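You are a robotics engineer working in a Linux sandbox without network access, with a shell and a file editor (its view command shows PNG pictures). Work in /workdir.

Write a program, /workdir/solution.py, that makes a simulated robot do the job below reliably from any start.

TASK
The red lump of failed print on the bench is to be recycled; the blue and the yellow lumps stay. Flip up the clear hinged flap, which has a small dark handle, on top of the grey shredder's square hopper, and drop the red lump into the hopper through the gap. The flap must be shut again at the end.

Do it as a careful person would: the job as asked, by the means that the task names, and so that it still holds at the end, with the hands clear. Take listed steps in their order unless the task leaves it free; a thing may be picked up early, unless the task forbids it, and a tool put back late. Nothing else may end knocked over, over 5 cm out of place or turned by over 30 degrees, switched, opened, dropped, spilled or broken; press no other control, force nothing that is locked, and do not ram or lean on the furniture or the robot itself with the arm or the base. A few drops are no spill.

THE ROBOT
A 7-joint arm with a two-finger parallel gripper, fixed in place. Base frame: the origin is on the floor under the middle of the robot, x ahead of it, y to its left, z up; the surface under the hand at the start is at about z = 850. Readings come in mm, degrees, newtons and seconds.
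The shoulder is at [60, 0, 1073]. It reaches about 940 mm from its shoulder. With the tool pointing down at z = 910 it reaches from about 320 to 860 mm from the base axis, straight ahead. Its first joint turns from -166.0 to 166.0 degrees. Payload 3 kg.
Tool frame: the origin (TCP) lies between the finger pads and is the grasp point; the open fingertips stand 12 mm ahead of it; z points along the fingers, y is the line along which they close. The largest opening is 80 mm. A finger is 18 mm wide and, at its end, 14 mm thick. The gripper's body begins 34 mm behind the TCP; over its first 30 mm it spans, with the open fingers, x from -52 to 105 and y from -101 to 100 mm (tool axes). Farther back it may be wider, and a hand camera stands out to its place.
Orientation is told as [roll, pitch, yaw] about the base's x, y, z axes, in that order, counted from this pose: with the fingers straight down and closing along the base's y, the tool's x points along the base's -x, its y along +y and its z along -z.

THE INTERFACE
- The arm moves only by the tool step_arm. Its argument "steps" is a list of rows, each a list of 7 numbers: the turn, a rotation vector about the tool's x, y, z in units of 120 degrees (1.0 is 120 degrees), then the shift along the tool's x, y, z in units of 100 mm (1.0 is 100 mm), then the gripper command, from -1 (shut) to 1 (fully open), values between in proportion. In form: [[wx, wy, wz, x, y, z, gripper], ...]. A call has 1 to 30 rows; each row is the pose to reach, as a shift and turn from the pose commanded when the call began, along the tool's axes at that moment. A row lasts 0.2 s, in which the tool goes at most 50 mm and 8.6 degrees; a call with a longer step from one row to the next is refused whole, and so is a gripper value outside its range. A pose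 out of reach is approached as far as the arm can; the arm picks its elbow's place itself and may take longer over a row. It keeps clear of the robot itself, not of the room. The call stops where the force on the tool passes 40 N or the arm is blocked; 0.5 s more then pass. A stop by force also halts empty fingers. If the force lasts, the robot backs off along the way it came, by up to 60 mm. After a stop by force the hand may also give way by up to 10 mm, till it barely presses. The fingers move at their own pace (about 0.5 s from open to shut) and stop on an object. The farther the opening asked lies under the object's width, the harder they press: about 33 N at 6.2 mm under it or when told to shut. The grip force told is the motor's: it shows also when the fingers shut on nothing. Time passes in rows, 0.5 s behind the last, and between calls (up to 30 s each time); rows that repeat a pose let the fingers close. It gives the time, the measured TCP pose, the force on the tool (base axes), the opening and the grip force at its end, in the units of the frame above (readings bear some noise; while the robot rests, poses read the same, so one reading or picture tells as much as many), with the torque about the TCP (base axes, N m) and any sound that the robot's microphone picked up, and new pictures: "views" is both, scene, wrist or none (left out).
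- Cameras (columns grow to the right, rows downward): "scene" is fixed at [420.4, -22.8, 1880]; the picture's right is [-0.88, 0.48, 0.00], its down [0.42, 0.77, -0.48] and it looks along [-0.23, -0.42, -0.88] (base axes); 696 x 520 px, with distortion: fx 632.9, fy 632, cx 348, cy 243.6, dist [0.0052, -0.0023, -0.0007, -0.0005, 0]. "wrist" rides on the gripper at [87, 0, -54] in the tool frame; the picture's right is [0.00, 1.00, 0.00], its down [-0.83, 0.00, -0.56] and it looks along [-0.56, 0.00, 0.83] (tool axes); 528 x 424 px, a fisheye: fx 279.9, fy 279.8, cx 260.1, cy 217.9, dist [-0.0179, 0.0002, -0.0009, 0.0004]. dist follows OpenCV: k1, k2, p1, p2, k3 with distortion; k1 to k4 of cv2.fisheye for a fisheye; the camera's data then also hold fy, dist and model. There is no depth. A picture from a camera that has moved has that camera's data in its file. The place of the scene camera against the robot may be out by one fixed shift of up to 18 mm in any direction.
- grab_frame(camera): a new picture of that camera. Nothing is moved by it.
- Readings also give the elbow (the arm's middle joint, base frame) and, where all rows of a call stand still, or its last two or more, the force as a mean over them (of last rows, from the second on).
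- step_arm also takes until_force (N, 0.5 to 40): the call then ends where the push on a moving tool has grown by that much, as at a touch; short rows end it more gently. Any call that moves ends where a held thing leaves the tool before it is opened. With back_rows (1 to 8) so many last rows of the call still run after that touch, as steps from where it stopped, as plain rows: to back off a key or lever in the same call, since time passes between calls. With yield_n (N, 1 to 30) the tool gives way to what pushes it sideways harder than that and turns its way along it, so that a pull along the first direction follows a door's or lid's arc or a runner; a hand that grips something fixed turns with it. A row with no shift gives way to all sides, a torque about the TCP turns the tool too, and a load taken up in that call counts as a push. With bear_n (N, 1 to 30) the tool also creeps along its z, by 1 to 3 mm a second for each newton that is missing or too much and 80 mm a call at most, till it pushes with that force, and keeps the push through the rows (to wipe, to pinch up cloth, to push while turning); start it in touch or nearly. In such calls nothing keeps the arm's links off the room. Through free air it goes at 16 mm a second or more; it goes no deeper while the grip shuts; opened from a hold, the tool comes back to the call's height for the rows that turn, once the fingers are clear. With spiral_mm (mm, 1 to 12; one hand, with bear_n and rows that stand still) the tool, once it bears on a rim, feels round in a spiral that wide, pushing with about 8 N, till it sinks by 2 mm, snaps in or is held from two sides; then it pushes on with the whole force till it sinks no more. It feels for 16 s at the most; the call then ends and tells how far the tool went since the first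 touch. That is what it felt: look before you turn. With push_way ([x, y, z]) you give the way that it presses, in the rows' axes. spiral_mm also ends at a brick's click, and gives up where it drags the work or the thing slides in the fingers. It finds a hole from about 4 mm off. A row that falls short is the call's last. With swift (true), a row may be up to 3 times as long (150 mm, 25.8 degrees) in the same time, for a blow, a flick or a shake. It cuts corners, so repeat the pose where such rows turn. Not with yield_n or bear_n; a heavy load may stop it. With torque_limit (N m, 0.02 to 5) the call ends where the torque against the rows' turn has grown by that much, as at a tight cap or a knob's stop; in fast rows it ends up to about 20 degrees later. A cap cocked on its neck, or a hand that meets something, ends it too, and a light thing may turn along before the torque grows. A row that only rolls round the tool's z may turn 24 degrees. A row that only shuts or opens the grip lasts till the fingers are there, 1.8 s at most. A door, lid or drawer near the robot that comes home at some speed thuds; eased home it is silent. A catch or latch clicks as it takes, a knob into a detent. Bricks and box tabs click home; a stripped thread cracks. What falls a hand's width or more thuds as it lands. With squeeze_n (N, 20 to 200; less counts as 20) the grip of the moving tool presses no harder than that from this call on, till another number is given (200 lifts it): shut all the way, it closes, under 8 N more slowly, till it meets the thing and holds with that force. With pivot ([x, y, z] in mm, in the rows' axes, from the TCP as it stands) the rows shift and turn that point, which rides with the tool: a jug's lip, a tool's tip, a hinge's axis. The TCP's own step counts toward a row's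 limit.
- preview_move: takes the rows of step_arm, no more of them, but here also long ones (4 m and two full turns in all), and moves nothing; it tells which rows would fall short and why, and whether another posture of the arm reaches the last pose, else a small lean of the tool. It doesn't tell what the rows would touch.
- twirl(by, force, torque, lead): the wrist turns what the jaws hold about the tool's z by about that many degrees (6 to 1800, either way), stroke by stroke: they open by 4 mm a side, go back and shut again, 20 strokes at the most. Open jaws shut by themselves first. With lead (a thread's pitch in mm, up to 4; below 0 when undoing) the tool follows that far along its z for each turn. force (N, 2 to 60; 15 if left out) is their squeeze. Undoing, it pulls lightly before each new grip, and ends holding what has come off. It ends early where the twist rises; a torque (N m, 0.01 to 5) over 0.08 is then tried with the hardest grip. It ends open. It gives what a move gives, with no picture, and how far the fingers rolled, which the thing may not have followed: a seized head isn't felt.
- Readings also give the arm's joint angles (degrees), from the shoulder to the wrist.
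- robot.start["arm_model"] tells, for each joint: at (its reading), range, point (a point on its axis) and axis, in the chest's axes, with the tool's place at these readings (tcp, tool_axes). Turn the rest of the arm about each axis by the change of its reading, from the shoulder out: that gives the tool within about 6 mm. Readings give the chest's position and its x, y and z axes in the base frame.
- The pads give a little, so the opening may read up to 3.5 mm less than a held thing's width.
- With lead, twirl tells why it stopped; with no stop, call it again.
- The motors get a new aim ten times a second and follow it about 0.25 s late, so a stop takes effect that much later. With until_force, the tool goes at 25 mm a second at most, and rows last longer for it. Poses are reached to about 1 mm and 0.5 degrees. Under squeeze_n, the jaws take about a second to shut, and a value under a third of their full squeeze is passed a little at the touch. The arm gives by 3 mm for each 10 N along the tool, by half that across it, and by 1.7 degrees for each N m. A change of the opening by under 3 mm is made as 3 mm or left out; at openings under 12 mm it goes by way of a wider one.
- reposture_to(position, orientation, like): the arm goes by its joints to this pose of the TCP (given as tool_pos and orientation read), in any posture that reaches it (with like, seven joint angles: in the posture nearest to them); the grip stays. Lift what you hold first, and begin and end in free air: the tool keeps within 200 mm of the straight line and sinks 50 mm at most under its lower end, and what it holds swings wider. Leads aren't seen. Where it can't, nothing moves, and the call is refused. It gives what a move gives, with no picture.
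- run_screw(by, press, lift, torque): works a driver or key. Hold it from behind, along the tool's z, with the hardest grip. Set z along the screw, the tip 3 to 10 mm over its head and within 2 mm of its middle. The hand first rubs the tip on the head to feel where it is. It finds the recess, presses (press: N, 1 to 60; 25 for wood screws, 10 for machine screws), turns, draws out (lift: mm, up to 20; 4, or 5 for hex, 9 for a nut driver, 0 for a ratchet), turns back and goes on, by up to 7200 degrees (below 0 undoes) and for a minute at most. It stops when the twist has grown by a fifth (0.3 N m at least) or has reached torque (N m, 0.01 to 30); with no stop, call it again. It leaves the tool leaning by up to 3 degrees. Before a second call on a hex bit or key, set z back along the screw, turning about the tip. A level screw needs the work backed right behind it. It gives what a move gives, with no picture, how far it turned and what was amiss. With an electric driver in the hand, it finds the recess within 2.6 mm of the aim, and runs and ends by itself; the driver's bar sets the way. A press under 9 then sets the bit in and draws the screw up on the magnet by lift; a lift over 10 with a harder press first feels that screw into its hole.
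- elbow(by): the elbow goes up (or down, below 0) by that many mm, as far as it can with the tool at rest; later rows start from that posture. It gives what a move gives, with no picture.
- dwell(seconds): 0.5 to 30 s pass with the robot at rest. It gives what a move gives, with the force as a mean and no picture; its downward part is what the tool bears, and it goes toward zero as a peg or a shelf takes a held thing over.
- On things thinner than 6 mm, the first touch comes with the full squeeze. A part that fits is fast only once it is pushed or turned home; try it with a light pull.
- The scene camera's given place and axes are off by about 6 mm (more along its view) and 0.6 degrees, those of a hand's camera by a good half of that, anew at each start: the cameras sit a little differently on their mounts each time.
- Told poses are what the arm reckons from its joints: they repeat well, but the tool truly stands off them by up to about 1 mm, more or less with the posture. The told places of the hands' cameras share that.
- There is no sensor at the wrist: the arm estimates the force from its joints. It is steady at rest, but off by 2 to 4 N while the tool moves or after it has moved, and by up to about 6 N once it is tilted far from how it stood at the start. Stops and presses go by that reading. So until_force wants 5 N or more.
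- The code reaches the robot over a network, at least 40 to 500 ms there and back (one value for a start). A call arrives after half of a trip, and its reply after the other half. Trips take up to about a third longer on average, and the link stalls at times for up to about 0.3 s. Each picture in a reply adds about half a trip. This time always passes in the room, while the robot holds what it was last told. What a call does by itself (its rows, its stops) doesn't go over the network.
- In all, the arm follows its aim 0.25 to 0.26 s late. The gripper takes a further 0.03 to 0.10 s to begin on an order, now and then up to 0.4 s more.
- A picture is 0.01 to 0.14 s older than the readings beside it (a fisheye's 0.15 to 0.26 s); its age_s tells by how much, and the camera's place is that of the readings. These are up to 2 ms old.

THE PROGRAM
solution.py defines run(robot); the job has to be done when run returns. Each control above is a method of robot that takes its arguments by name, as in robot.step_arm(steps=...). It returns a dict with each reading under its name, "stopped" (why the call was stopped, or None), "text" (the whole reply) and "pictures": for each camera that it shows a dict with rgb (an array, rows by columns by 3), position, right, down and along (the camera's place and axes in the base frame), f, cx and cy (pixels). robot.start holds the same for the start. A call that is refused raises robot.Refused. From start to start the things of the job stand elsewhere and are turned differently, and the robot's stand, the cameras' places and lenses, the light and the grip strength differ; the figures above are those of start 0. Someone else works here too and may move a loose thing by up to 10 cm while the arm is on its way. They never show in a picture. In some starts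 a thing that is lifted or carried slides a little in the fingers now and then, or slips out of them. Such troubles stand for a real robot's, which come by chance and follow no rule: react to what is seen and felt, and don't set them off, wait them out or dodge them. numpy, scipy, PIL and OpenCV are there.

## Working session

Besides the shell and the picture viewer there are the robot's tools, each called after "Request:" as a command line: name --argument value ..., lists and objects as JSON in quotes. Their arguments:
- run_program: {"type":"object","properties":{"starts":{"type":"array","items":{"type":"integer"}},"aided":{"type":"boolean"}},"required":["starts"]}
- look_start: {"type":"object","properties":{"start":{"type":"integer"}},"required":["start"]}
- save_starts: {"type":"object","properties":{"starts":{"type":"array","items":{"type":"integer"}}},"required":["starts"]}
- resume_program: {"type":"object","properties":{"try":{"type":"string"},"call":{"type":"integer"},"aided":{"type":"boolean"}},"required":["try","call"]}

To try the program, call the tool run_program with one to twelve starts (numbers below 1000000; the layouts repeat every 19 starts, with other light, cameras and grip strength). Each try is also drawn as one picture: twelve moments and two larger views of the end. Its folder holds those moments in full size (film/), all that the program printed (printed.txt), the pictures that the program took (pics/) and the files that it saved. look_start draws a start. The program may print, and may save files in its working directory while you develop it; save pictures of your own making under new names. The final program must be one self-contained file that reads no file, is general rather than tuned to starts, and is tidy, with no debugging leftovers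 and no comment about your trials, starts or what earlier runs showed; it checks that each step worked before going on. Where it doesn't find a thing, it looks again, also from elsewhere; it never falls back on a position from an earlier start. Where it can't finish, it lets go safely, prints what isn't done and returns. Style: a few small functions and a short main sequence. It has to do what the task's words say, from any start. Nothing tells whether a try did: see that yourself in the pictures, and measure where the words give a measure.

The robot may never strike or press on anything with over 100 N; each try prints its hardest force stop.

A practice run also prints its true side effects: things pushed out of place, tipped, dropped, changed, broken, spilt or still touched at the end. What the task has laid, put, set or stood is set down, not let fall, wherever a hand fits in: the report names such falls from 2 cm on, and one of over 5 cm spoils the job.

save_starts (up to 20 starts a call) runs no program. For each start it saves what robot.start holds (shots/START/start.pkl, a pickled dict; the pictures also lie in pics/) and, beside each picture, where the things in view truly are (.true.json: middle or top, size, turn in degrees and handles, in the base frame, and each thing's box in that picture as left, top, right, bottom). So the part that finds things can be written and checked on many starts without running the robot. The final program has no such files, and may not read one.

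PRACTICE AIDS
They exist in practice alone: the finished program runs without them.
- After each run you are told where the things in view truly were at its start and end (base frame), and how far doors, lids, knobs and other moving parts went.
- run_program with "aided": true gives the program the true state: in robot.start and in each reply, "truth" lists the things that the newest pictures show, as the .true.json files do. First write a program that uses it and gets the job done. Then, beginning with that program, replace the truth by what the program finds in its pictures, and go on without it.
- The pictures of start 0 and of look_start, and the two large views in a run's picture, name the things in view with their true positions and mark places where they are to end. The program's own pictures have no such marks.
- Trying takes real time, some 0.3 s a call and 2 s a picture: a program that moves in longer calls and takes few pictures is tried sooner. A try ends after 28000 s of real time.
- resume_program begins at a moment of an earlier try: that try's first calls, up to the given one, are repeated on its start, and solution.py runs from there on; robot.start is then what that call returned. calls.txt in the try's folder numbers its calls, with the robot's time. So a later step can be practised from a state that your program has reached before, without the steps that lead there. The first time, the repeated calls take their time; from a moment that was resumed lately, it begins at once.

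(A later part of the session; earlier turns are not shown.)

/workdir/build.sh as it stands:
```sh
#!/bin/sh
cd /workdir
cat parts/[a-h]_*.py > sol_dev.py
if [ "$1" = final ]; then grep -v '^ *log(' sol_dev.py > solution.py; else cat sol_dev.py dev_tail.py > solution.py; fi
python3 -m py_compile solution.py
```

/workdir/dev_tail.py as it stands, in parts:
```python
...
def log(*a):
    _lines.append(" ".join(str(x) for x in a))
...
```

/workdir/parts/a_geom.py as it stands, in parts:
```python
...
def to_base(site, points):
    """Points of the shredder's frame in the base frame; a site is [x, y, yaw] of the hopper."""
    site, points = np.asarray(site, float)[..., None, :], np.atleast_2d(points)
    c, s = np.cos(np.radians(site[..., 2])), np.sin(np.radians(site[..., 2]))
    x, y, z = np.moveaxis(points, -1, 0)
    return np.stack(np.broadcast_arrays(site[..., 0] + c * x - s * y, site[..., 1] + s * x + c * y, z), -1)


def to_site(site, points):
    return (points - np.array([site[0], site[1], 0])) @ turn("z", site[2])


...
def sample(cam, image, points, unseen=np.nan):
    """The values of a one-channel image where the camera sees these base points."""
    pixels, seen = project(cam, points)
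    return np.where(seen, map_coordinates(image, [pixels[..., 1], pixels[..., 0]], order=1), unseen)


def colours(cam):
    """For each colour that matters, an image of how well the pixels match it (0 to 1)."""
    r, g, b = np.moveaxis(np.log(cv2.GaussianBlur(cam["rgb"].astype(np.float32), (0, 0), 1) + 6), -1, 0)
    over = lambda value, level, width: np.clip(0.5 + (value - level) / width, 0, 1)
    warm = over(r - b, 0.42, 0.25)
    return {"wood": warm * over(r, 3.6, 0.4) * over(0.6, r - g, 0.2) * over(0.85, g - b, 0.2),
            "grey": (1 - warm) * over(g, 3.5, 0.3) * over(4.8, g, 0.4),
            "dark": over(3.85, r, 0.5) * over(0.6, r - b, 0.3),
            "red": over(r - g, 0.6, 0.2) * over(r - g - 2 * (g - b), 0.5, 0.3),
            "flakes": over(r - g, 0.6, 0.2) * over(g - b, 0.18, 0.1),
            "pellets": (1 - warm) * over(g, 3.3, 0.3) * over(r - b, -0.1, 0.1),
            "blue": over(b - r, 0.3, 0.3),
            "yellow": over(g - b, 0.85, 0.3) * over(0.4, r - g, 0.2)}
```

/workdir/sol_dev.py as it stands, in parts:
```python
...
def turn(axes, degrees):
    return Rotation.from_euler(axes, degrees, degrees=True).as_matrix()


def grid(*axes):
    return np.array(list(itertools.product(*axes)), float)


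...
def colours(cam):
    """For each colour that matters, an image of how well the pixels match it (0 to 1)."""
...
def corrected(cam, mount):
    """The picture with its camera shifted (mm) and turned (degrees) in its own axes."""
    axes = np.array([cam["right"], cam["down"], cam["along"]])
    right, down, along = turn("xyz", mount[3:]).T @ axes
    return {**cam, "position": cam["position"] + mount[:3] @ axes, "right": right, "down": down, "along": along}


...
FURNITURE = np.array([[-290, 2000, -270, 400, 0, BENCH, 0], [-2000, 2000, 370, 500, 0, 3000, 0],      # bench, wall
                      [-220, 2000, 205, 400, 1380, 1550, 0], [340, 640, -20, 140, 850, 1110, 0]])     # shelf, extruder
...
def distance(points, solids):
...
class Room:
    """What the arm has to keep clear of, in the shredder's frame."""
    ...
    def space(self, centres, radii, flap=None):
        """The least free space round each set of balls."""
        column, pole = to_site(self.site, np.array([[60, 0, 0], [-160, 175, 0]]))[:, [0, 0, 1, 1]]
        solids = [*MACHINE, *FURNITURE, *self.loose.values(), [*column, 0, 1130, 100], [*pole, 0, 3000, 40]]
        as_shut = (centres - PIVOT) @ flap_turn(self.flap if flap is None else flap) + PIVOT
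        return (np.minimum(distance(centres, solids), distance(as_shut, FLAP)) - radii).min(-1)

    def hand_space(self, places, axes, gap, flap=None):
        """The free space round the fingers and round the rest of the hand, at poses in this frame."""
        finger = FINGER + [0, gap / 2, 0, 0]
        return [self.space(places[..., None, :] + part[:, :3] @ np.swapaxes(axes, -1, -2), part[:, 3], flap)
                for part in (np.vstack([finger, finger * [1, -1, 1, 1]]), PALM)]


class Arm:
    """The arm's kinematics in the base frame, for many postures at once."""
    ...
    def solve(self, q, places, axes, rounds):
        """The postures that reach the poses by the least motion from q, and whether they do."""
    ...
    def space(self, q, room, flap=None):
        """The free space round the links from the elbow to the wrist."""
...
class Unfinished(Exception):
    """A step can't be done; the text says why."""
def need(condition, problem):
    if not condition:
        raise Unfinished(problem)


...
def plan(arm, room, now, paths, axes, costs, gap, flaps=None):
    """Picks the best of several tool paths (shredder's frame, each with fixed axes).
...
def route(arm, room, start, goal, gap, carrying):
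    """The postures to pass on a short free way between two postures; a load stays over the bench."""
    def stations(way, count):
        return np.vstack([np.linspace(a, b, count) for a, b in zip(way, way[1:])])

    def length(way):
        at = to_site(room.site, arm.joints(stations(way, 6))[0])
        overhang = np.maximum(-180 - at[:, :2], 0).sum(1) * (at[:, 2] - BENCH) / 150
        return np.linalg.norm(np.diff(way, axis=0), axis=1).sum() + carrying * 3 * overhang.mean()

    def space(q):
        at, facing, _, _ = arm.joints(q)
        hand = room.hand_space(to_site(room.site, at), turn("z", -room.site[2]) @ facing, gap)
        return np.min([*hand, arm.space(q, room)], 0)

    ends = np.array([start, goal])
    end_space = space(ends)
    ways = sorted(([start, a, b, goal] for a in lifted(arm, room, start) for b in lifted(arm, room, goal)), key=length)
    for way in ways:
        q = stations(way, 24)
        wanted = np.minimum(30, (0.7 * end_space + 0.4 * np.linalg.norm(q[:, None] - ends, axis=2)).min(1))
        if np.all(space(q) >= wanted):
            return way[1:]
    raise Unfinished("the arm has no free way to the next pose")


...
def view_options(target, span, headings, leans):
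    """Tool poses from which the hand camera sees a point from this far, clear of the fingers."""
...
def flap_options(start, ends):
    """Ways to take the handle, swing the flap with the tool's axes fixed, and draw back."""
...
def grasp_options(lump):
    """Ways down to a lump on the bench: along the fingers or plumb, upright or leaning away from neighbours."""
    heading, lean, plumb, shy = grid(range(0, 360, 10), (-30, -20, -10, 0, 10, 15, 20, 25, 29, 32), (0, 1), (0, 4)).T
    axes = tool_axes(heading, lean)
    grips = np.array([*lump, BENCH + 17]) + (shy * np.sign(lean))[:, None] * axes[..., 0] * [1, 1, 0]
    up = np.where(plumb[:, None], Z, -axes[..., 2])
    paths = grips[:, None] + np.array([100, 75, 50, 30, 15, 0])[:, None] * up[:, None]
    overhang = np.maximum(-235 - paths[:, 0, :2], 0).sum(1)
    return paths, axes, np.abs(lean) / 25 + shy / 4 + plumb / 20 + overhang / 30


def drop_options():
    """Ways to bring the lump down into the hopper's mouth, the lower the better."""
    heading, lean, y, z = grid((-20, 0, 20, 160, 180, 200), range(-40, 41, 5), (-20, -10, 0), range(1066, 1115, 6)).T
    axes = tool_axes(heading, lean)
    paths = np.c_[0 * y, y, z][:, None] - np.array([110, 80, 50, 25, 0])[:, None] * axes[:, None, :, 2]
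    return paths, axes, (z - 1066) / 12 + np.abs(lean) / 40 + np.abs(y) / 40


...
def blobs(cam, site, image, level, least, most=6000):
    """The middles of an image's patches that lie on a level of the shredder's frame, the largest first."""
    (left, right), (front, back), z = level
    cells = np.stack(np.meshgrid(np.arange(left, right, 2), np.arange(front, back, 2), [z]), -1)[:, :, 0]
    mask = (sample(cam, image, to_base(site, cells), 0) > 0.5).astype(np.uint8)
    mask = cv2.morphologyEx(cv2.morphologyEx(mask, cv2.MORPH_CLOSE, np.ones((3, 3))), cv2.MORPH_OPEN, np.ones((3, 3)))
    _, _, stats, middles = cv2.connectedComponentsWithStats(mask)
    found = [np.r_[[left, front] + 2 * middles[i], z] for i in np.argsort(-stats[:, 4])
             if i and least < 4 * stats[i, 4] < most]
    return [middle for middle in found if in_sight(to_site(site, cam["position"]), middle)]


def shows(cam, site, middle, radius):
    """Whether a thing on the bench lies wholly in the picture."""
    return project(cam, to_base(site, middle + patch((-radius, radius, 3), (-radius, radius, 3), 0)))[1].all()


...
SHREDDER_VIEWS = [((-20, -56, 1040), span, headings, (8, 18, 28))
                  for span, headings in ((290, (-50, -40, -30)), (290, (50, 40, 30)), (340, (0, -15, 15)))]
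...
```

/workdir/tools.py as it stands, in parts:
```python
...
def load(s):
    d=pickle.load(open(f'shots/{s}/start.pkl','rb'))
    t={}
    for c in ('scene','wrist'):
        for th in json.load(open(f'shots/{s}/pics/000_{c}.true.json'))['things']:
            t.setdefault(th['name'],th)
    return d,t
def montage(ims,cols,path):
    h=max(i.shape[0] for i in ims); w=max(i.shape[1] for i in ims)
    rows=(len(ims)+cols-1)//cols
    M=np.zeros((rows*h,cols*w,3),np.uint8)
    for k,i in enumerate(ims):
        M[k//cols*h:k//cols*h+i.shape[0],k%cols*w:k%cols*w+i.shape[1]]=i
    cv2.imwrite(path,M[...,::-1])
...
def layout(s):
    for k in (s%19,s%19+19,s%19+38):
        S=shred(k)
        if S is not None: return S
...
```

```bash
cd /workdir && for s in 3 5 15; do echo == $s; grep -v '^  ' runs/011_start$s/log.txt | cut -c1-330; done; echo; grep -n -B6 -A8 'stopped' runs/011_start5/log.txt | cut -c1-220; tail -22 runs/011_start15/log.txt | cut -c1-200
```

```text
== 3
spot [338.3 586.7   0.4] 0.8458533052218447
fit [350.2 600.   -0.2] [-1.4 -4.6 -8.6 -0.3  0.2 -0. ] 0.9824561403508771
flap 69.41454910616878
lump [ 278.7 -195.6  859. ] [ 200.7 -165.8  859. ] axes [ 0.9 -0.3 -0.3] [-0.2  0.1 -1. ] [4.2 2.4] {'blue': array([  -5.1, -150. ]), 'yellow': array([ -55.1, -209.7]), 'flakes': array([ 198.3, -163.7]), 'pellets': array([ 428.5, -169.2])}
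RETRY dropping the red lump into the hopper the hand has no room or no reach there
hopper []
lump [ 279.4 -196.   859. ] [ 193.7 -164.3  859. ] axes [ 0.5 -0.9  0. ] [ 0.  0. -1.] [5.5 8.2] {'blue': array([  -4.7, -151.2]), 'yellow': array([ -54.9, -210.4]), 'flakes': array([ 183.6, -161. ]), 'pellets': array([ 438.3, -169.2])}
RETRY dropping the red lump into the hopper the hand has no room or no reach there
hopper []
lump [ 279.2 -196.2  859. ] [ 193.5 -164.9  859. ] axes [ 0.5 -0.9  0. ] [ 0.  0. -1.] [5.5 7.8] {'blue': array([  -4.6, -151.2]), 'yellow': array([ -55.2, -210.3]), 'flakes': array([ 183.7, -161.6]), 'pellets': array([ 438.3, -169.2])}
RETRY dropping the red lump into the hopper the hand has no room or no reach there
hopper []
lump [ 279.  -196.4  859. ] [ 192.3 -165.9  859. ] axes [ 0.5 -0.9  0. ] [ 0.  0. -1.] [5.5 7.8] {'blue': array([  -4.7, -150.9]), 'yellow': array([ -54.9, -210. ]), 'flakes': array([ 184.1, -161.5]), 'pellets': array([ 438.3, -169.2])}
RETRY dropping the red lump into the hopper the hand has no room or no reach there
hopper []
lump [ 279.4 -195.9  859. ] [ 193.7 -164.2  859. ] axes [ 0.5 -0.9  0. ] [ 0.  0. -1.] [5.5 8.1] {'blue': array([  -4.5, -151. ]), 'yellow': array([ -55.3, -210.3]), 'flakes': array([ 183.5, -161.1]), 'pellets': array([ 428.4, -170.2])}
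RETRY dropping the red lump into the hopper the hand has no room or no reach there
hopper []
lump [ 279.  -196.3  859. ] [ 193.2 -163.7  859. ] axes [ 0.5 -0.9  0. ] [ 0.  0. -1.] [5.5 8.4] {'blue': array([  -4.4, -151.2]), 'yellow': array([ -55.1, -210.3]), 'flakes': array([ 183.6, -160.9]), 'pellets': array([ 438.3, -169.3])}
RETRY dropping the red lump into the hopper the hand has no room or no reach there
hopper []
lump [ 278.8 -196.   859. ] [ 193.6 -163.9  859. ] axes [ 0.5 -0.9  0. ] [ 0.  0. -1.] [5.5 7.6] {'blue': array([  -4.2, -151. ]), 'yellow': array([ -54.8, -210.6]), 'flakes': array([ 183.8, -161.3]), 'pellets': array([ 438.4, -169.4])}
RETRY dropping the red lump into the hopper the hand has no room or no reach there
flap 0.21430540706356282
flap 0.21430540706356282
flap 0.21430540706356282
== 5
spot [180.6 746.1 317.5] 0.8128911497680744
fit [176.8 742.4 315. ] [ 0.1 -1.1 -3.9 -0.1  0.2  0.2] 0.9473684210526315
flap 63.76475350051212
lump [ -82.4 -101.7  859. ] [-82.1 -97.2 859. ] axes [-0.  -0.8 -0.5] [ 0.   0.5 -0.8] [3.6 5.4] {'flakes': array([ 186.6, -159.3]), 'pellets': array([ 426.5, -170.1]), 'blue': array([-191.8, -183.2]), 'yellow': array([-240.2, -244.9])}
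RETRY dropping the red lump into the hopper the hand has no room or no reach there
RETRY dropping the red lump into the hopper the arm has no free way to the next pose
RETRY dropping the red lump into the hopper the arm has no free way to the next pose
RETRY dropping the red lump into the hopper the arm has no free way to the next pose
RETRY dropping the red lump into the hopper the arm has no free way to the next pose
RETRY dropping the red lump into the hopper the arm has no free way to the next pose
RETRY dropping the red lump into the hopper the arm has no free way to the next pose
flap 1.7271423871669178
flap 1.3737624755383493
flap -0.5469255096065684
RETRY shutting the flap the flap is stuck
flap 1.982714380695981
flap 1.7013511301887512
flap 1.530393753523299
flap -0.20084713095369366
== 15
spot [517.  -93.  220.7] 0.7855637170796406
fit [ 530.6 -107.4  225. ] [ 1.6 -1.7 -7.  -0.2  0.2  0. ] 0.9254385964912281
flap 81.56021536235193
lump [ 19.8 -99.9 859. ] [ 177.7 -162.6  859. ] axes [-0.  -1.  -0.3] [ 0.   0.3 -1. ] [ 4.2 11.5] {'blue': array([ -74.3, -151. ]), 'yellow': array([-125.1, -209.9]), 'flakes': array([ 185.5, -157.7]), 'pellets': array([ 428.1, -169.4])}
RETRY dropping the red lump into the hopper the hand has no room or no reach there
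hopper []
lump [  19.6 -101.7  859. ] [ 178.9 -162.3  859. ] axes [-0.  -1.  -0.3] [ 0.   0.3 -1. ] [ 4.2 13.2] {'blue': array([ -74.3, -150.5]), 'yellow': array([-124.2, -211.2]), 'flakes': array([ 183.7, -161.1]), 'pellets': array([ 428.5, -170.9])}
RETRY dropping the red lump into the hopper the hand has no room or no reach there
hopper []
lump [  19.3 -101.6  859. ] [ 177.7 -162.3  859. ] axes [-0.  -1.  -0.3] [ 0.   0.3 -1. ] [ 4.2 13. ] {'blue': array([ -74.4, -150.6]), 'yellow': array([-124.9, -210.7]), 'flakes': array([ 183.3, -161. ]), 'pellets': array([ 428.3, -171. ])}
RETRY dropping the red lump into the hopper the hand has no room or no reach there
hopper []
lump [  19.6 -102.3  859. ] [ 179.3 -162.9  859. ] axes [-0.  -1.  -0.3] [ 0.   0.3 -1. ] [ 4.2 13.7] {'blue': array([ -74.2, -151. ]), 'yellow': array([-124.2, -211.2]), 'flakes': array([ 183.6, -160.7]), 'pellets': array([ 428.7, -170.5])}
RETRY dropping the red lump into the hopper the hand has no room or no reach there
hopper []
lump [  19.9 -101.8  859. ] [ 177.7 -162.1  859. ] axes [-0.  -1.  -0.3] [ 0.   0.3 -1. ] [ 4.2 13.2] {'blue': array([ -74.3, -150.7]), 'yellow': array([-124.8, -210.6]), 'flakes': array([ 184.3, -160.5]), 'pellets': array([ 429.2, -170.9])}
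RETRY dropping the red lump into the hopper the hand has no room or no reach there
hopper []
lump [  19.3 -102.1  859. ] [ 179.3 -162.4  859. ] axes [-0.  -1.  -0.3] [ 0.   0.3 -1. ] [ 4.2 13.5] {'blue': array([ -74.3, -150.5]), 'yellow': array([-124.4, -210.9]), 'flakes': array([ 183.8, -160.8]), 'pellets': array([ 428.6, -170.6])}
RETRY dropping the red lump into the hopper the hand has no room or no reach there
hopper []
lump [  19.8 -102.2  859. ] [ 178.4 -163.3  859. ] axes [-0.  -1.  -0.3] [ 0.   0.3 -1. ] [ 4.2 13.6] {'blue': array([ -74.5, -150.7]), 'yellow': array([-124. , -210.6]), 'flakes': array([ 183.9, -160.9]), 'pellets': array([ 428.7, -170.7])}
RETRY dropping the red lump into the hopper the hand has no room or no reach there
flap 1.2916883814182398
flap 0.7612244568320534

47-   44 step 77.0 [210.4, 774.7, 1210.4] F [0.4, 0.2, -0.1] gap 21.8 0.0  [63.8] 
48-   45 step 78.3 [210.6, 774.8, 1210.5] F [0.5, 0.0, -0.3] gap 9.9 30.2  [64.0] 
49-   46 step 83.7 [150.1, 714.2, 1135.8] F [1.9, 3.5, 7.1] gap 9.9 29.9  [2.2] 
50-flap 1.7271423871669178
51-   47 step 84.7 [149.9, 713.9, 1135.2] F [2.9, 7.2, 9.7] gap 9.9 30.6  [1.7] 
52-flap 1.3737624755383493
53:   48 step 85.8 [149.2, 713.4, 1131.6] F [0.3, 0.8, 3.0] gap 9.9 30.0 stopped in row 2: the force on the tool passed its limit at 40 N (the readings are from af [-0.0] ['heard: click', 'stops so far: 1, the hardest at
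54-flap -0.5469255096065684
55-   49 step 87.2 [149.2, 713.4, 1131.7] F [-0.1, 0.1, 2.3] gap 21.8 0.0  [-0.0] ['stops so far: 1, the hardest at 40 N']
56-   50 step 88.4 [164.4, 692.4, 1174.3] F [-0.5, 0.1, 0.3] gap 21.8 0.0  [-0.0] ['stops so far: 1, the hardest at 40 N']
57-RETRY shutting the flap the flap is stuck
58-   51 repo 90.6 [63.9, 629.4, 1300.1] F [-0.8, 0.0, 0.7] gap 21.8 0.0  [-0.0] ['stops so far: 1, the hardest at 40 N']
59-   52 repo 91.8 [130.1, 696.2, 1173.1] F [-1.5, 0.1, 1.1] gap 21.8 0.0  [-0.0] ['stops so far: 1, the hardest at 40 N']
60-   53 step 94.3 [147.5, 713.7, 1131.8] F [-0.6, -0.4, 0.8] gap 21.8 0.1  [-0.0] ['stops so far: 1, the hardest at 40 N']
61-   54 step 95.5 [147.8, 714.0, 1132.2] F [0.6, 0.5, 2.2] gap 9.6 29.8  [-0.0] ['stops so far: 1, the hardest at 40 N']
   116 repo 183.8 [425.9, -30.7, 1030.3] F [-0.8, -0.9, 0.4] gap 53.5 0.1  [82.5] 
   117 repo 185.1 [426.2, -30.7, 964.0] F [-2.1, -0.2, 1.8] gap 53.5 0.0  [82.5] 
lump [  19.8 -102.2  859. ] [ 178.4 -163.3  859. ] axes [-0.  -1.  -0.3] [ 0.   0.3 -1. ] [ 4.2 13.6] {'blue': array([ -74.5, -150.7]), 'yellow': array([-124. , -210.6]), 'flakes': array([ 183.9, -160
RETRY dropping the red lump into the hopper the hand has no room or no reach there
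   120 step 189.3 [426.2, -30.7, 964.0] F [-1.9, -0.3, 2.1] gap 21.4 0.1  [82.5] 
   121 repo 191.0 [403.2, -8.2, 1030.0] F [-1.3, -0.7, 0.6] gap 21.4 0.0  [82.5] 
   122 repo 192.9 [428.4, -34.4, 1118.7] F [-0.6, -0.1, -0.2] gap 21.4 0.1  [82.5] 
   123 repo 194.7 [432.0, -26.9, 1209.7] F [-1.5, 0.1, 1.6] gap 21.4 0.2  [82.5] 
   124 repo 196.6 [417.8, 5.9, 1300.5] F [-1.6, -0.1, -0.8] gap 21.4 0.0  [82.5] 
   125 repo 198.8 [591.3, -168.3, 1259.0] F [-1.2, -0.4, -0.3] gap 21.4 0.1  [82.5] 
   126 step 201.5 [588.2, -165.0, 1211.2] F [0.0, -1.2, 1.5] gap 21.4 0.0  [82.5] 
   127 step 202.9 [588.1, -165.1, 1211.5] F [-0.2, -0.8, 1.7] gap 9.6 32.4  [82.3] 
   128 step 208.6 [502.6, -79.5, 1135.5] F [-3.8, -1.3, 6.4] gap 9.6 32.1  [2.2] 
flap 1.2916883814182398
   129 step 209.8 [502.1, -79.2, 1134.6] F [-2.3, -3.8, 10.3] gap 9.6 31.5  [1.7] 
flap 0.7612244568320534
   130 step 212.1 [502.6, -79.3, 1135.5] F [-1.2, -0.4, 1.6] gap 21.8 0.0  [2.6] 
   131 step 213.3 [505.4, -81.6, 1179.9] F [-1.1, 0.9, -1.3] gap 21.8 0.1  [2.6] 
   132 step 214.9 [504.7, -81.8, 1180.1] F [-1.2, 0.4, -0.3] gap 79.5 0.0  [2.6] 
   133 repo 216.8 [491.8, -52.1, 1218.6] F [-1.6, 0.3, 0.7] gap 79.5 0.2  [2.6] 
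   134 repo 218.6 [473.9, -24.2, 1256.7] F [-1.5, -0.2, 0.3] gap 79.5 0.0  [2.6] 
   135 repo 220.7 [451.3, 0.9, 1293.1] F [-0.7, -1.2, 1.6] gap 79.5 0.0  [2.6] 
```

```bash
cd /workdir && for s in 0 3 12 5; do echo == $s; grep -B2 '^flap' runs/011_start$s/log.txt | grep -v '^--' | cut -c1-150; done; python3 - <<'EOF'
import pickle
c=pickle.load(open('/workdir/runs/011_start5/calls.pkl','rb'))
print(c[47][2]['text']); print(c[47][2].keys())
for i in (45,46,47): print(c[i][2]['torque'])
EOF
```

```text
== 0
   20 step 31.3 [249.6, -410.4, 1133.3] F [-1.3, -1.1, 0.6] gap 9.4 32.4  [-0.0] 
   21 step 36.8 [249.5, -531.9, 1213.0] F [-0.3, 2.5, 5.2] gap 9.4 33.1  [82.0] 
flap 81.67322382191534
   54 step 89.7 [249.7, -531.1, 1211.2] F [0.8, -0.3, 1.6] gap 9.4 33.2  [81.7] 
   55 step 95.2 [249.7, -411.6, 1136.0] F [0.9, -5.9, 7.0] gap 9.4 32.8  [1.9] 
flap 1.6848706672370035
   56 step 96.2 [249.9, -410.3, 1132.4] F [0.7, -3.1, 5.1] gap 9.8 33.2  [-0.0] ['heard: click']
flap -0.3022798353387657
   57 step 97.2 [249.9, -410.3, 1132.4] F [0.9, -5.3, 9.3] gap 9.6 32.8  [-0.0] 
flap -0.3022798353387657
   58 step 98.3 [249.9, -410.3, 1132.4] F [0.6, -4.8, 13.5] gap 9.6 32.9  [-0.0] 
flap -0.3022798353387657
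== 3
   21 step 32.5 [349.6, 559.8, 1133.1] F [-0.4, -0.9, 1.7] gap 9.8 27.7  [-0.0] 
   22 step 38.0 [349.9, 657.5, 1213.6] F [0.1, -3.8, 5.6] gap 9.5 27.7  [69.7] 
flap 69.41454910616878
   129 step 190.6 [350.4, 657.7, 1212.4] F [-3.0, 0.0, 2.9] gap 9.8 28.2  [69.7] 
   130 step 196.0 [350.2, 559.5, 1133.5] F [-0.5, -0.6, 3.7] gap 9.8 27.8  [-0.0] ['heard: click']
flap 0.21430540706356282
   131 step 197.1 [350.2, 559.5, 1133.5] F [-0.4, -0.3, 8.1] gap 9.5 27.6  [-0.0] 
flap 0.21430540706356282
   132 step 198.2 [350.2, 559.5, 1133.5] F [0.5, 2.7, 11.1] gap 9.5 27.9  [-0.0] 
flap 0.21430540706356282
== 12
   19 step 29.2 [572.7, 430.4, 1133.0] F [-1.2, 2.1, 0.3] gap 9.5 23.2  [-0.0] 
   20 step 34.6 [630.4, 488.1, 1211.0] F [-1.7, -0.9, 1.1] gap 9.8 24.0  [61.2] 
flap 60.77770350867157
   52 step 85.2 [630.2, 488.1, 1209.2] F [-1.6, 0.9, -0.1] gap 9.5 23.8  [60.8] 
   53 step 90.6 [573.6, 431.3, 1135.5] F [1.4, 4.5, 3.0] gap 9.5 23.8  [1.8] 
flap 1.3722010052013083
   54 step 91.7 [573.0, 430.8, 1132.2] F [0.1, 3.5, 3.6] gap 9.8 23.9  [-0.0] ['heard: click']
flap -0.38310463101637815
   55 step 92.7 [573.0, 430.8, 1132.2] F [2.8, 6.0, 6.9] gap 9.5 24.2  [-0.0] 
flap -0.38310463101637815
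   56 step 93.8 [573.0, 430.8, 1132.2] F [2.6, 6.0, 10.0] gap 9.5 24.2  [-0.0] 
flap -0.38310463101637815
== 5
   26 step 41.3 [149.3, 713.5, 1132.3] F [0.4, -0.7, 1.2] gap 9.9 30.0  [0.0] 
   27 step 46.7 [210.3, 774.1, 1214.6] F [-4.0, -2.6, 2.9] gap 9.9 30.2  [63.7] 
flap 63.76475350051212
   45 step 78.3 [210.6, 774.8, 1210.5] F [0.5, 0.0, -0.3] gap 9.9 30.2  [64.0] 
   46 step 83.7 [150.1, 714.2, 1135.8] F [1.9, 3.5, 7.1] gap 9.9 29.9  [2.2] 
flap 1.7271423871669178
   47 step 84.7 [149.9, 713.9, 1135.2] F [2.9, 7.2, 9.7] gap 9.9 30.6  [1.7] 
flap 1.3737624755383493
   48 step 85.8 [149.2, 713.4, 1131.6] F [0.3, 0.8, 3.0] gap 9.9 30.0 stopped in row 2: the force on the tool passed its limit at 40 N (the readings a
flap -0.5469255096065684
   54 step 95.5 [147.8, 714.0, 1132.2] F [0.6, 0.5, 2.2] gap 9.6 29.8  [-0.0] ['stops so far: 1, the hardest at 40 N']
   55 step 100.9 [148.5, 714.7, 1136.3] F [1.9, 2.0, 6.1] gap 9.6 30.3  [2.2] ['stops so far: 1, the hardest at 40 N']
flap 1.982714380695981
   56 step 101.9 [148.3, 714.6, 1135.8] F [3.2, 5.7, 10.3] gap 9.6 29.8  [1.8] ['stops so far: 1, the hardest at 40 N']
flap 1.7013511301887512
   57 step 102.9 [148.2, 714.5, 1135.5] F [3.5, 5.6, 12.5] gap 9.6 29.5  [1.6] ['stops so far: 1, the hardest at 40 N']
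flap 1.530393753523299
   58 step 103.9 [147.4, 713.5, 1132.4] F [2.8, 6.6, 10.5] gap 9.6 29.7  [-0.0] ['stops so far: 1, the hardest at 40 N']
flap -0.20084713095369366
t: 85.8
tool_pos: [149.2, 713.4, 1131.6]
orientation: [-6.2, -30.0, 138.0]
ft_force: [0.3, 0.8, 3.0]
torque: [-0.17, 0.13, -0.02]
finger_gap: 9.9
grasp_force: 30.0
joint angles: [50.0, 20.7, 33.7, 93.8, 13.7, 47.7, -63.9]
elbow: [138.1, 164.1, 1343.9]
joints allow a turn about the tool's z of: [190.0, -180.0]
chest position: [0.1, 0.2, 1073.1]
chest axes: [[1.0, 0.0, 0.0], [0.0, 1.0, 0.0], [0.0, 0.0, 1.0]]
heard: click
stops so far: 1, the hardest at 40 N
stopped in row 2: the force on the tool passed its limit at 40 N (the readings are from after the stop); the commanded pose is now the measured one
dict_keys(['stopped', 'text', 't', 'tool_pos', 'orientation', 'ft_force', 'torque', 'finger_gap', 'grasp_force', 'joint angles', 'elbow', "joints allow a turn about the tool's z of", 'chest position', 'chest axes', 'heard', 'stops so far', 'stopped in row 2', 'truth', 'pictures'])
[0.0, 0.11, -0.24]
[0.03, 0.07, -0.13]
[-0.17, 0.13, -0.02]
```

```bash
cd /workdir && python3 - <<'EOF'
from tools import *
import sol_dev as D
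L=[]
for s,k in ((3,3),(3,6),(15,3),(5,3)):
    cams=[r['pictures']['wrist'] for n,kw,r in pickle.load(open(f'runs/011_start{s}/calls.pkl','rb')) if n=='grab_frame']
    c=cams[k]; im=D.colours(c)
    L.append(c['rgb']); L.append((np.stack([im['red'],im['flakes'],im['pellets']*.5],-1)*255).astype(np.uint8))
montage(L,4,'pics/zoom.png')
EOF
```

```text
(no output)
```

View /workdir/pics/zoom.png

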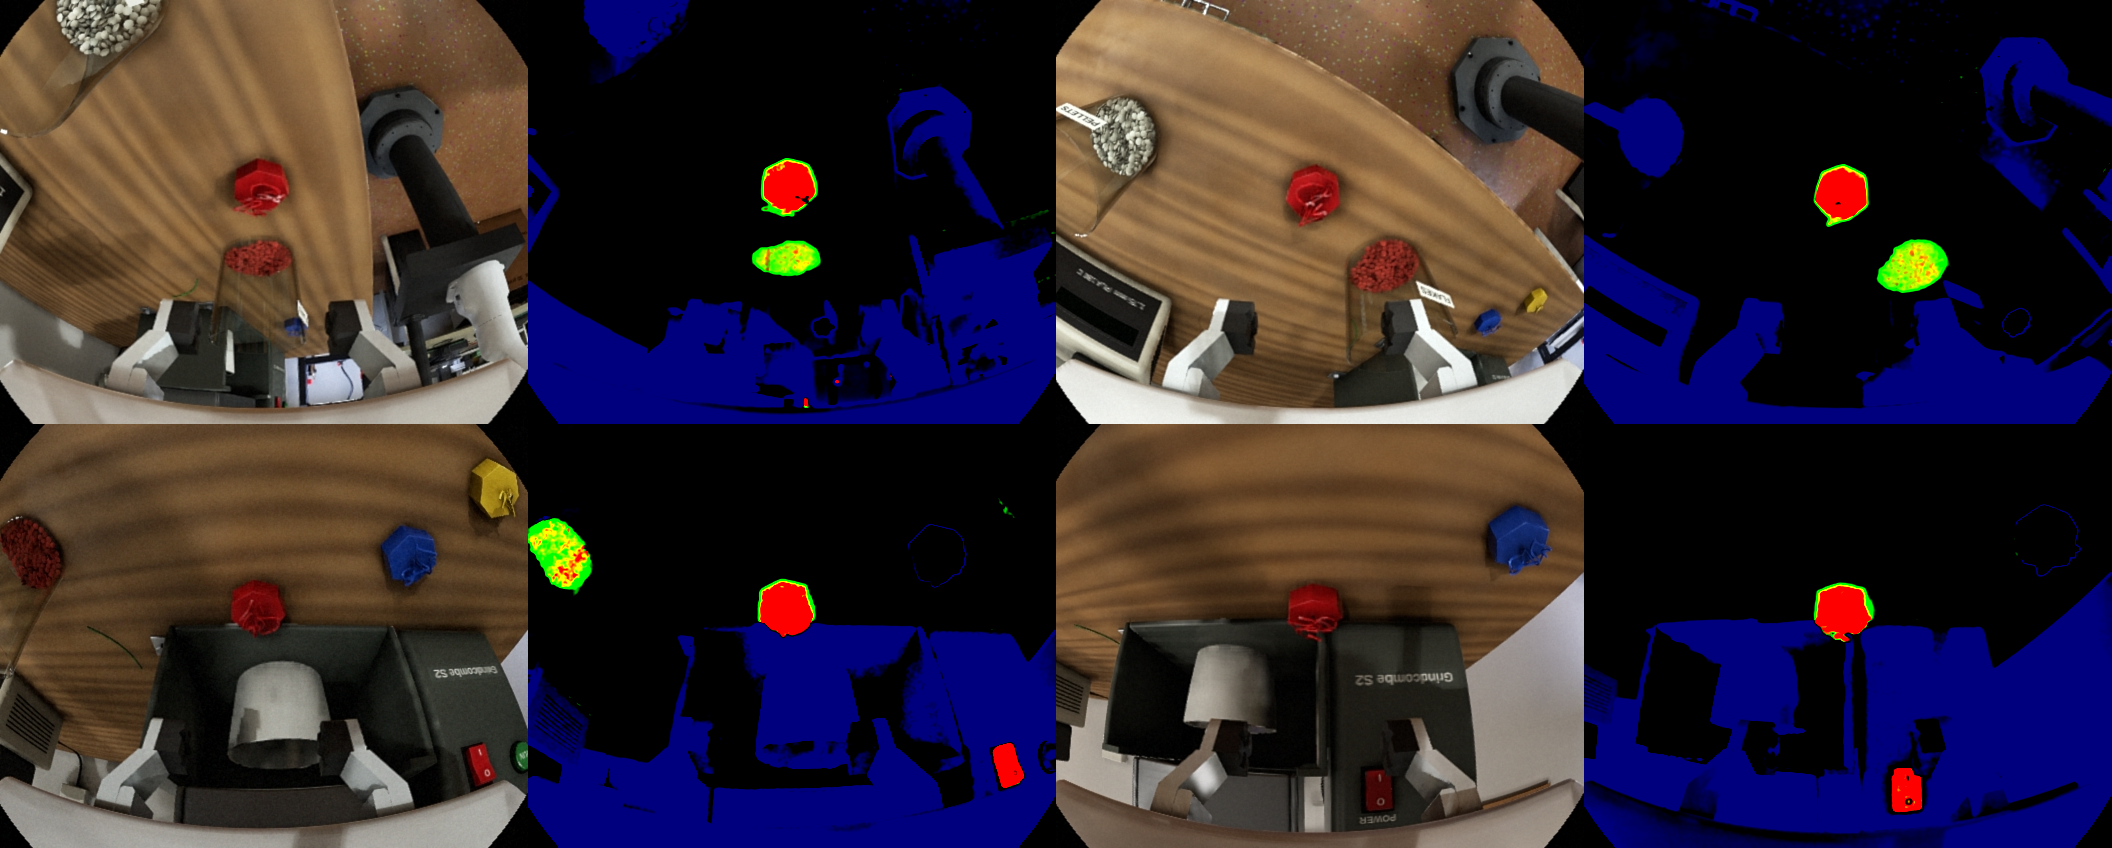

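```bash
cd /workdir && python3 - <<'EOF'
s=open('parts/a_geom.py').read()
s=s.replace('''"red": over(r - g, 0.6, 0.2) * over(r - g - 2 * (g - b), 0.5, 0.3),''','''"red": over(r - g, 0.6, 0.2) * over(0.17, g - b, 0.1),''').replace("over(g - b, 0.18, 0.1)","over(g - b, 0.17, 0.1)")
open('parts/a_geom.py','w').write(s)
s=open('parts/g_bench.py').read()
s=s.replace('''    mask = (sample(cam, image, to_base(site, cells), 0) > 0.5).astype(np.uint8)
    mask = cv2.morphologyEx(cv2.morphologyEx(mask, cv2.MORPH_CLOSE, np.ones((3, 3))), cv2.MORPH_OPEN, np.ones((3, 3)))
    _, _, stats, middles = cv2.connectedComponentsWithStats(mask)
''','''    match = cv2.GaussianBlur(sample(cam, image, to_base(site, cells), 0), (0, 0), 2)
    _, _, stats, middles = cv2.connectedComponentsWithStats((match > 0.5).astype(np.uint8))
''')
open('parts/g_bench.py','w').write(s)
EOF
./build.sh; cat > t_scan2.py <<'EOF'
from tools import *
import sol_dev as D, glob, re, sys
np.set_printoptions(suppress=True,precision=1,linewidth=200)
rows=[]
for d in sorted(glob.glob('runs/01[0-9]_start*')):
    s=int(d.split('start')[1]); S=layout(s)
    fit=[l for l in open(d+'/log.txt') if l.startswith('fit')][-1]
    v=np.array(re.findall(r'-?\d+\.\d*',fit),float); site,mount=v[:3],v[3:9]
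    lump=D.to_site(site,np.array(load(s%19)[1]['failed print']['centre']))
    last=None
    for n,kw,r in pickle.load(open(d+'/calls.pkl','rb')):
        if n!='grab_frame': continue
        c=D.corrected(r['pictures']['wrist'],mount); eye=D.to_site(site,c['position'])
        if last is not None and any(np.linalg.norm(eye-e)<5 for e in last): continue
        last=(last or [])+[eye]
        im=D.colours(c)
        B=D.blobs(c,site,im['red'],D.ON_BENCH,100,9000)
        h=(lump-eye)[:2]; tan=np.linalg.norm(h)/(eye[2]-859); u=h/np.linalg.norm(h)
        B=[b for b in B if D.shows(c,site,b,14)]
        print(s,'h %.0f tan %.2f'%(eye[2]-850,tan),[np.array([(b-lump)[:2]@u,np.cross(np.r_[u,0],b-lump)[2]]) for b in B],[b[:2] for b in D.blobs(c,site,im['flakes'],D.ON_BENCH,1200)])
EOF
python3 t_scan2.py
```

```text
2 h 444 tan 0.52 [array([-0.3,  1. ])] [array([ 184.6, -160.7])]
2 h 444 tan 0.11 [] []
2 h 487 tan 0.23 [array([0.6, 0.4])] [array([ 186.3, -158.8])]
2 h 201 tan 0.02 [array([-0.3,  0.5])] [array([ 184.3, -163. ])]
2 h 448 tan 0.39 [] [array([ 185.8, -160.9])]
2 h 488 tan 0.24 [] [array([ 186.2, -158.8])]
0 h 433 tan 0.32 [] [array([ 183.4, -159.5])]
0 h 434 tan 0.85 [array([-0.7,  0.1])] []
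0 h 477 tan 0.55 [array([-0.5, -0.4])] [array([ 190.5, -156.9])]
0 h 164 tan 0.59 [array([0.6, 0.1])] []
0 h 435 tan 0.66 [] [array([ 187. , -160.1])]
12 h 447 tan 0.33 [] [array([ 183.6, -159.5])]
12 h 446 tan 0.81 [array([-1.1, -1.2])] []
12 h 490 tan 0.58 [array([-0.4, -1.2])] [array([ 186.5, -158. ])]
12 h 152 tan 0.71 [array([-0.1,  1. ])] []
12 h 435 tan 0.60 [] [array([ 186. , -159.5])]
15 h 445 tan 0.40 [array([0.8, 3.5])] [array([ 182.8, -159.6])]
15 h 444 tan 0.23 [array([ 1.7, -3.1])] []
15 h 488 tan 0.33 [array([3.3, 1.4])] [array([ 185. , -158.1])]
15 h 146 tan 0.92 [array([ 2.6, -0.4])] [array([ 179.6, -162.3])]
15 h 447 tan 0.11 [array([-3. ,  1.5])] [array([ 186.7, -160.3])]
15 h 390 tan 0.58 [array([2.4, 0.7])] [array([ 183.1, -161.4])]
3 h 443 tan 0.99 [array([0.3, 0.6])] [array([ 183. , -159.9])]
3 h 444 tan 0.45 [] []
3 h 486 tan 0.66 [array([-2.6,  0. ])] [array([ 184.8, -159.3])]
3 h 145 tan 0.95 [array([-0.4,  0.8])] [array([ 198.5, -164.1])]
3 h 432 tan 0.69 [array([-1.3, -0.4])] [array([ 186.2, -160.3])]
3 h 390 tan 0.81 [array([-2.3,  0.5])] [array([ 183.2, -161.3])]
3 h 175 tan 0.57 [array([0.1, 0.4])] [array([ 194. , -165.1])]
5 h 413 tan 0.29 [array([3.3, 0.6])] [array([ 181.9, -160.9])]
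5 h 443 tan 0.43 [array([ 0.6, -3.2])] []
5 h 486 tan 0.29 [array([ 3.6, -0.8])] [array([ 186.6, -159.1])]
5 h 102 tan 1.72 [array([ 7.3, -0.3])] []
```

```bash
cd /workdir && python3 - <<'EOF'
s=open('parts/e_plan.py').read()
s=s.replace('''    for way in ways:
        q = stations(way, 24)
        wanted = np.minimum(30, (0.7 * end_space + 0.4 * np.linalg.norm(q[:, None] - ends, axis=2)).min(1))
        if np.all(space(q) >= wanted):
            return way[1:]
    raise Unfinished("the arm has no free way to the next pose")
''','''    shares = []
    for way in ways:
        q = stations(way, 24)
        wanted = np.minimum(30, (0.7 * end_space + 0.4 * np.linalg.norm(q[:, None] - ends, axis=2)).min(1))
        shares.append(np.min((space(q) + 1) / (np.maximum(wanted, 0) + 1)))
        if shares[-1] >= 1:
            break
    need(max(shares) > 0.4, "the arm has no free way to the next pose")
    log("route", len(shares), round(max(shares), 2))
    return ways[np.argmax(shares)][1:]
''')
s=s.replace("(-30, -20, -10, 0, 10, 15, 20, 25, 29, 32), (0, 1), (0, 4)).T","leans, (0, 1), (0, 4, 8)).T")
s=s.replace("    heading, lean, plumb, shy = grid(","    leans = (-50, -40, -30, -20, -10, 0, 10, 15, 20, 25, 29, 32, 35)\n    heading, lean, plumb, shy = grid(")
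open('parts/e_plan.py','w').write(s)
EOF
./build.sh; nproc; cat > t_plan.py <<'EOF'
from tools import *
import sol_dev as D, time, sys, os
from multiprocessing import Pool
np.set_printoptions(suppress=True,precision=0,linewidth=200)
BLUE={0:(-150,-150),1:(-85,-150),2:(-8,-150),3:(-5,-150),4:(-4,-150),5:(-190,-184),6:(-82,-150),7:(-190,-109),8:(-82,-150),9:(-221,-150),10:(4,-150),12:(-152,-150),15:(-74,-150),16:(-87,-150),14:(-5,-150)}
def desc(R): return np.r_[np.degrees(np.arctan2(R[0,0],-R[1,0])),np.degrees(np.arcsin(-R[:2,2]))]
def one(job):
    s,seed=job; rng=np.random.default_rng(seed*100+s); out=[]; routes=[]
    D.log=lambda *a: routes.append(a[2])
    d,t=load(s); S=layout(s); arm=D.Arm(d); room=D.Room(S); st={'q':np.array(d['joint angles'])}
    lump0=D.to_site(S,np.array(t['failed print']['centre'])); bx,by=BLUE.get(s%19,(-80,-150))
    room.loose={'f':[186,186,-160,-160,850,938,47],'p':[428,428,-170,-170,850,935,44],'b':[bx,bx,by,by,850,880,19],'y':[bx-50,bx-50,by-60,by-60,850,880,20]}
    lump=lump0
    while seed:
        a=rng.uniform(0,7); lump=lump0+rng.uniform(30,100)*np.array([np.cos(a),np.sin(a),0])
        if lump[0]>-268 and lump[1]>-255 and D.distance(lump,[*D.MACHINE,*room.loose.values(),D.FURNITURE[3]])>19: break
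    def do(name,opt,gap,carry=False):
        paths,axes,costs,*fl=opt; t0=time.time()
        try:
            i,g=D.plan(arm,room,st['q'],paths,axes,costs,gap,*fl)
            w=D.route(arm,room,st['q'],g,34 if carry else gap,carry)
        except D.Unfinished as e: out.append('%s FAIL %s'%(name,e)); return
        q=g
        for p in list(paths[i])+([] if fl else list(paths[i][::-1])): q=arm.solve(q[None],D.to_base(S,p),D.turn('z',S[2])@axes[i],5)[0][0]
        st['q']=q
        if fl: room.flap=fl[0][i][-1]
        if name in('grasp','drop'): out.append('%s %s %s'%(name,desc(axes[i]),np.min(room.hand_space(paths[i],axes[i],gap),1))+(' z%.0f'%paths[i][-1,2] if carry else ' shy%.0f'%np.linalg.norm((paths[i][-1]-lump)[:2])))
        if name=='open': out.append('flap %.0f'%room.flap)
        if costs[i]>=20: out.append(name+' HIDDEN')
        if routes[-1]<1: out.append('%s route %.2f'%(name,routes[-1]))
        if time.time()-t0>6: out.append('%s %.0fs'%(name,time.time()-t0))
    if seed==0:
        for v in D.SHREDDER_VIEWS: do('v',D.view_options(*v),80)
    else: do('v',D.view_options(*D.SHREDDER_VIEWS[2]),80)
    do('open',D.flap_options(0,np.arange(88,54,-3)),22)
    do('grasp',D.grasp_options(lump[:2]),54); qg=st['q']
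    do('drop',D.drop_options(),48,True)
    do('hop',D.view_options(*D.HOPPER_VIEW),80); qh=st['q']
    st['q']=qg; do('g-hop',D.view_options(*D.HOPPER_VIEW),80)
    if seed==0:
        for k,v in enumerate(D.BENCH_VIEWS): do('bench%d'%k,D.view_options(*v),80)
    st['q']=qh; do('shut',D.flap_options(room.flap,[0]),22)
    do('clear',D.view_options(*D.SHREDDER_VIEWS[2]),80)
    return '%d %s '%(s,lump[:2])+' | '.join(out)
if __name__=='__main__':
    jobs=[(s,int(k)) for k in sys.argv[1:] for s in range(19)]
    with Pool(os.cpu_count()) as p:
        for r in p.imap(one,jobs): print(r,flush=True)
EOF
export OMP_NUM_THREADS=1 OPENBLAS_NUM_THREADS=1; time python3 t_plan.py 0
```

```text
2
0 [-261. -163.] v HIDDEN | v HIDDEN | v HIDDEN | flap 82 | grasp [100.  -0.  -0.] [ 6. 29.] shy0 | drop [ -0.  -0. -15.] [14. 14.] z1078 | clear HIDDEN
1 [  43. -192.] v HIDDEN | v HIDDEN | v HIDDEN | flap 82 | grasp [140.  -0.  -0.] [ 6. 26.] shy0 | drop [ -0.  -0. -15.] [14. 14.] z1078 | clear HIDDEN
2 [  92. -207.] v HIDDEN | v HIDDEN | v HIDDEN | flap 82 | grasp [ 80. -29.   5.] [ 4. 20.] shy0 | drop [ -0.  -0. -15.] [14. 14.] z1078 | clear HIDDEN
3 [ 282. -196.] v HIDDEN | v HIDDEN | v HIDDEN | flap 70 | grasp [70.  9. -3.] [ 5. 14.] shy0 | drop [ -0.  -0. -15.] [14. 14.] z1078 | clear HIDDEN
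4 [ 283. -195.] v HIDDEN | v HIDDEN | v HIDDEN | flap 82 | grasp [-60.  26.  14.] [ 4. 17.] shy0 | drop [ -0.  -0. -15.] [14. 14.] z1078 | clear HIDDEN
5 [ -83. -104.] v HIDDEN | v HIDDEN | v HIDDEN | flap 64 | grasp [ -0.  -0. -32.] [4. 4.] shy0 | drop [ -0.  -0. -20.] [13. 12.] z1078 | hop FAIL the arm has no free way to the next pose | g-hop FAIL the arm has no free way to the next pose | bench4 HIDDEN | clear HIDDEN
6 [  79. -174.] v HIDDEN | v HIDDEN | v HIDDEN | flap 82 | grasp [110. -28. -10.] [ 4. 18.] shy0 | drop [ -0.  -0. -15.] [14. 14.] z1078 | clear HIDDEN
7 [  84. -173.] v HIDDEN | v HIDDEN | v HIDDEN | flap 79 | grasp [-120.   -0.   -0.] [6. 9.] shy0 | drop [ -0.  -0. -15.] [14. 14.] z1078 | bench4 HIDDEN | clear HIDDEN
8 [  50. -175.] v HIDDEN | v HIDDEN | v HIDDEN | flap 82 | grasp [120. -17. -10.] [ 4. 22.] shy0 | drop [ -0.  -0. -15.] [14. 14.] z1078 | clear HIDDEN
9 [ -51. -243.] v HIDDEN | v HIDDEN | v HIDDEN | flap 82 | grasp [120.  -0.  -0.] [ 6. 52.] shy0 | drop [ -0.  -0. -15.] [14. 14.] z1078 | clear HIDDEN
10 [ 116. -222.] v HIDDEN | v HIDDEN | v HIDDEN | flap 76 | grasp [ -0.  -0. -25.] [ 4. 16.] shy0 | drop [ -0.  -0. -20.] [13. 12.] z1078 | clear HIDDEN
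11 [  63. -154.] v HIDDEN | v HIDDEN | v HIDDEN | flap 82 | grasp [130. -15. -13.] [ 4. 25.] shy0 | drop [ -0.  -0. -15.] [14. 14.] z1078 | clear HIDDEN
12 [-255.  -86.] v HIDDEN | v HIDDEN | v HIDDEN | flap 61 | grasp [-40. -10. -11.] [ 4. 21.] shy0 | drop [ -0.  -0. -25.] [13. 10.] z1078 | clear HIDDEN
13 [  41. -253.] v HIDDEN | v HIDDEN | v HIDDEN | flap 82 | grasp [ 60. -17.  10.] [ 4. 41.] shy0 | drop [ -0.  -0. -15.] [14. 14.] z1078 | clear HIDDEN
14 [-145. -151.] v HIDDEN | v HIDDEN | v HIDDEN | flap 82 | grasp [ -0.  -0. -10.] [ 5. 22.] shy0 | drop [ -0.  -0. -15.] [14. 14.] z1078 | clear HIDDEN
15 [  20. -102.] v HIDDEN | v HIDDEN | v HIDDEN | flap 82 | grasp [ -0.  -0. -15.] [ 4. 13.] shy0 | drop [ -0.  -0. -15.] [14. 14.] z1078 | clear HIDDEN
16 [-210. -130.] v HIDDEN | v HIDDEN | v HIDDEN | flap 64 | grasp [-10.  -3. -20.] [ 4. 19.] shy0 | drop [ -0.  -0. -20.] [13. 12.] z1078 | clear HIDDEN
17 [ 172. -237.] v HIDDEN | v HIDDEN | v HIDDEN | flap 79 | grasp [-10.  -6. -34.] [ 4. 16.] shy0 | drop [ 20.   7. -19.] [11. 12.] z1078 | clear HIDDEN
18 [ 270. -187.] v HIDDEN | v HIDDEN | v HIDDEN | flap 79 | grasp [70. 23. -8.] [ 4. 14.] shy0 | drop [ -0.  -0. -15.] [14. 14.] z1078 | clear HIDDEN
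real	1m17.533s
user	2m23.566s
sys	0m3.780s
```

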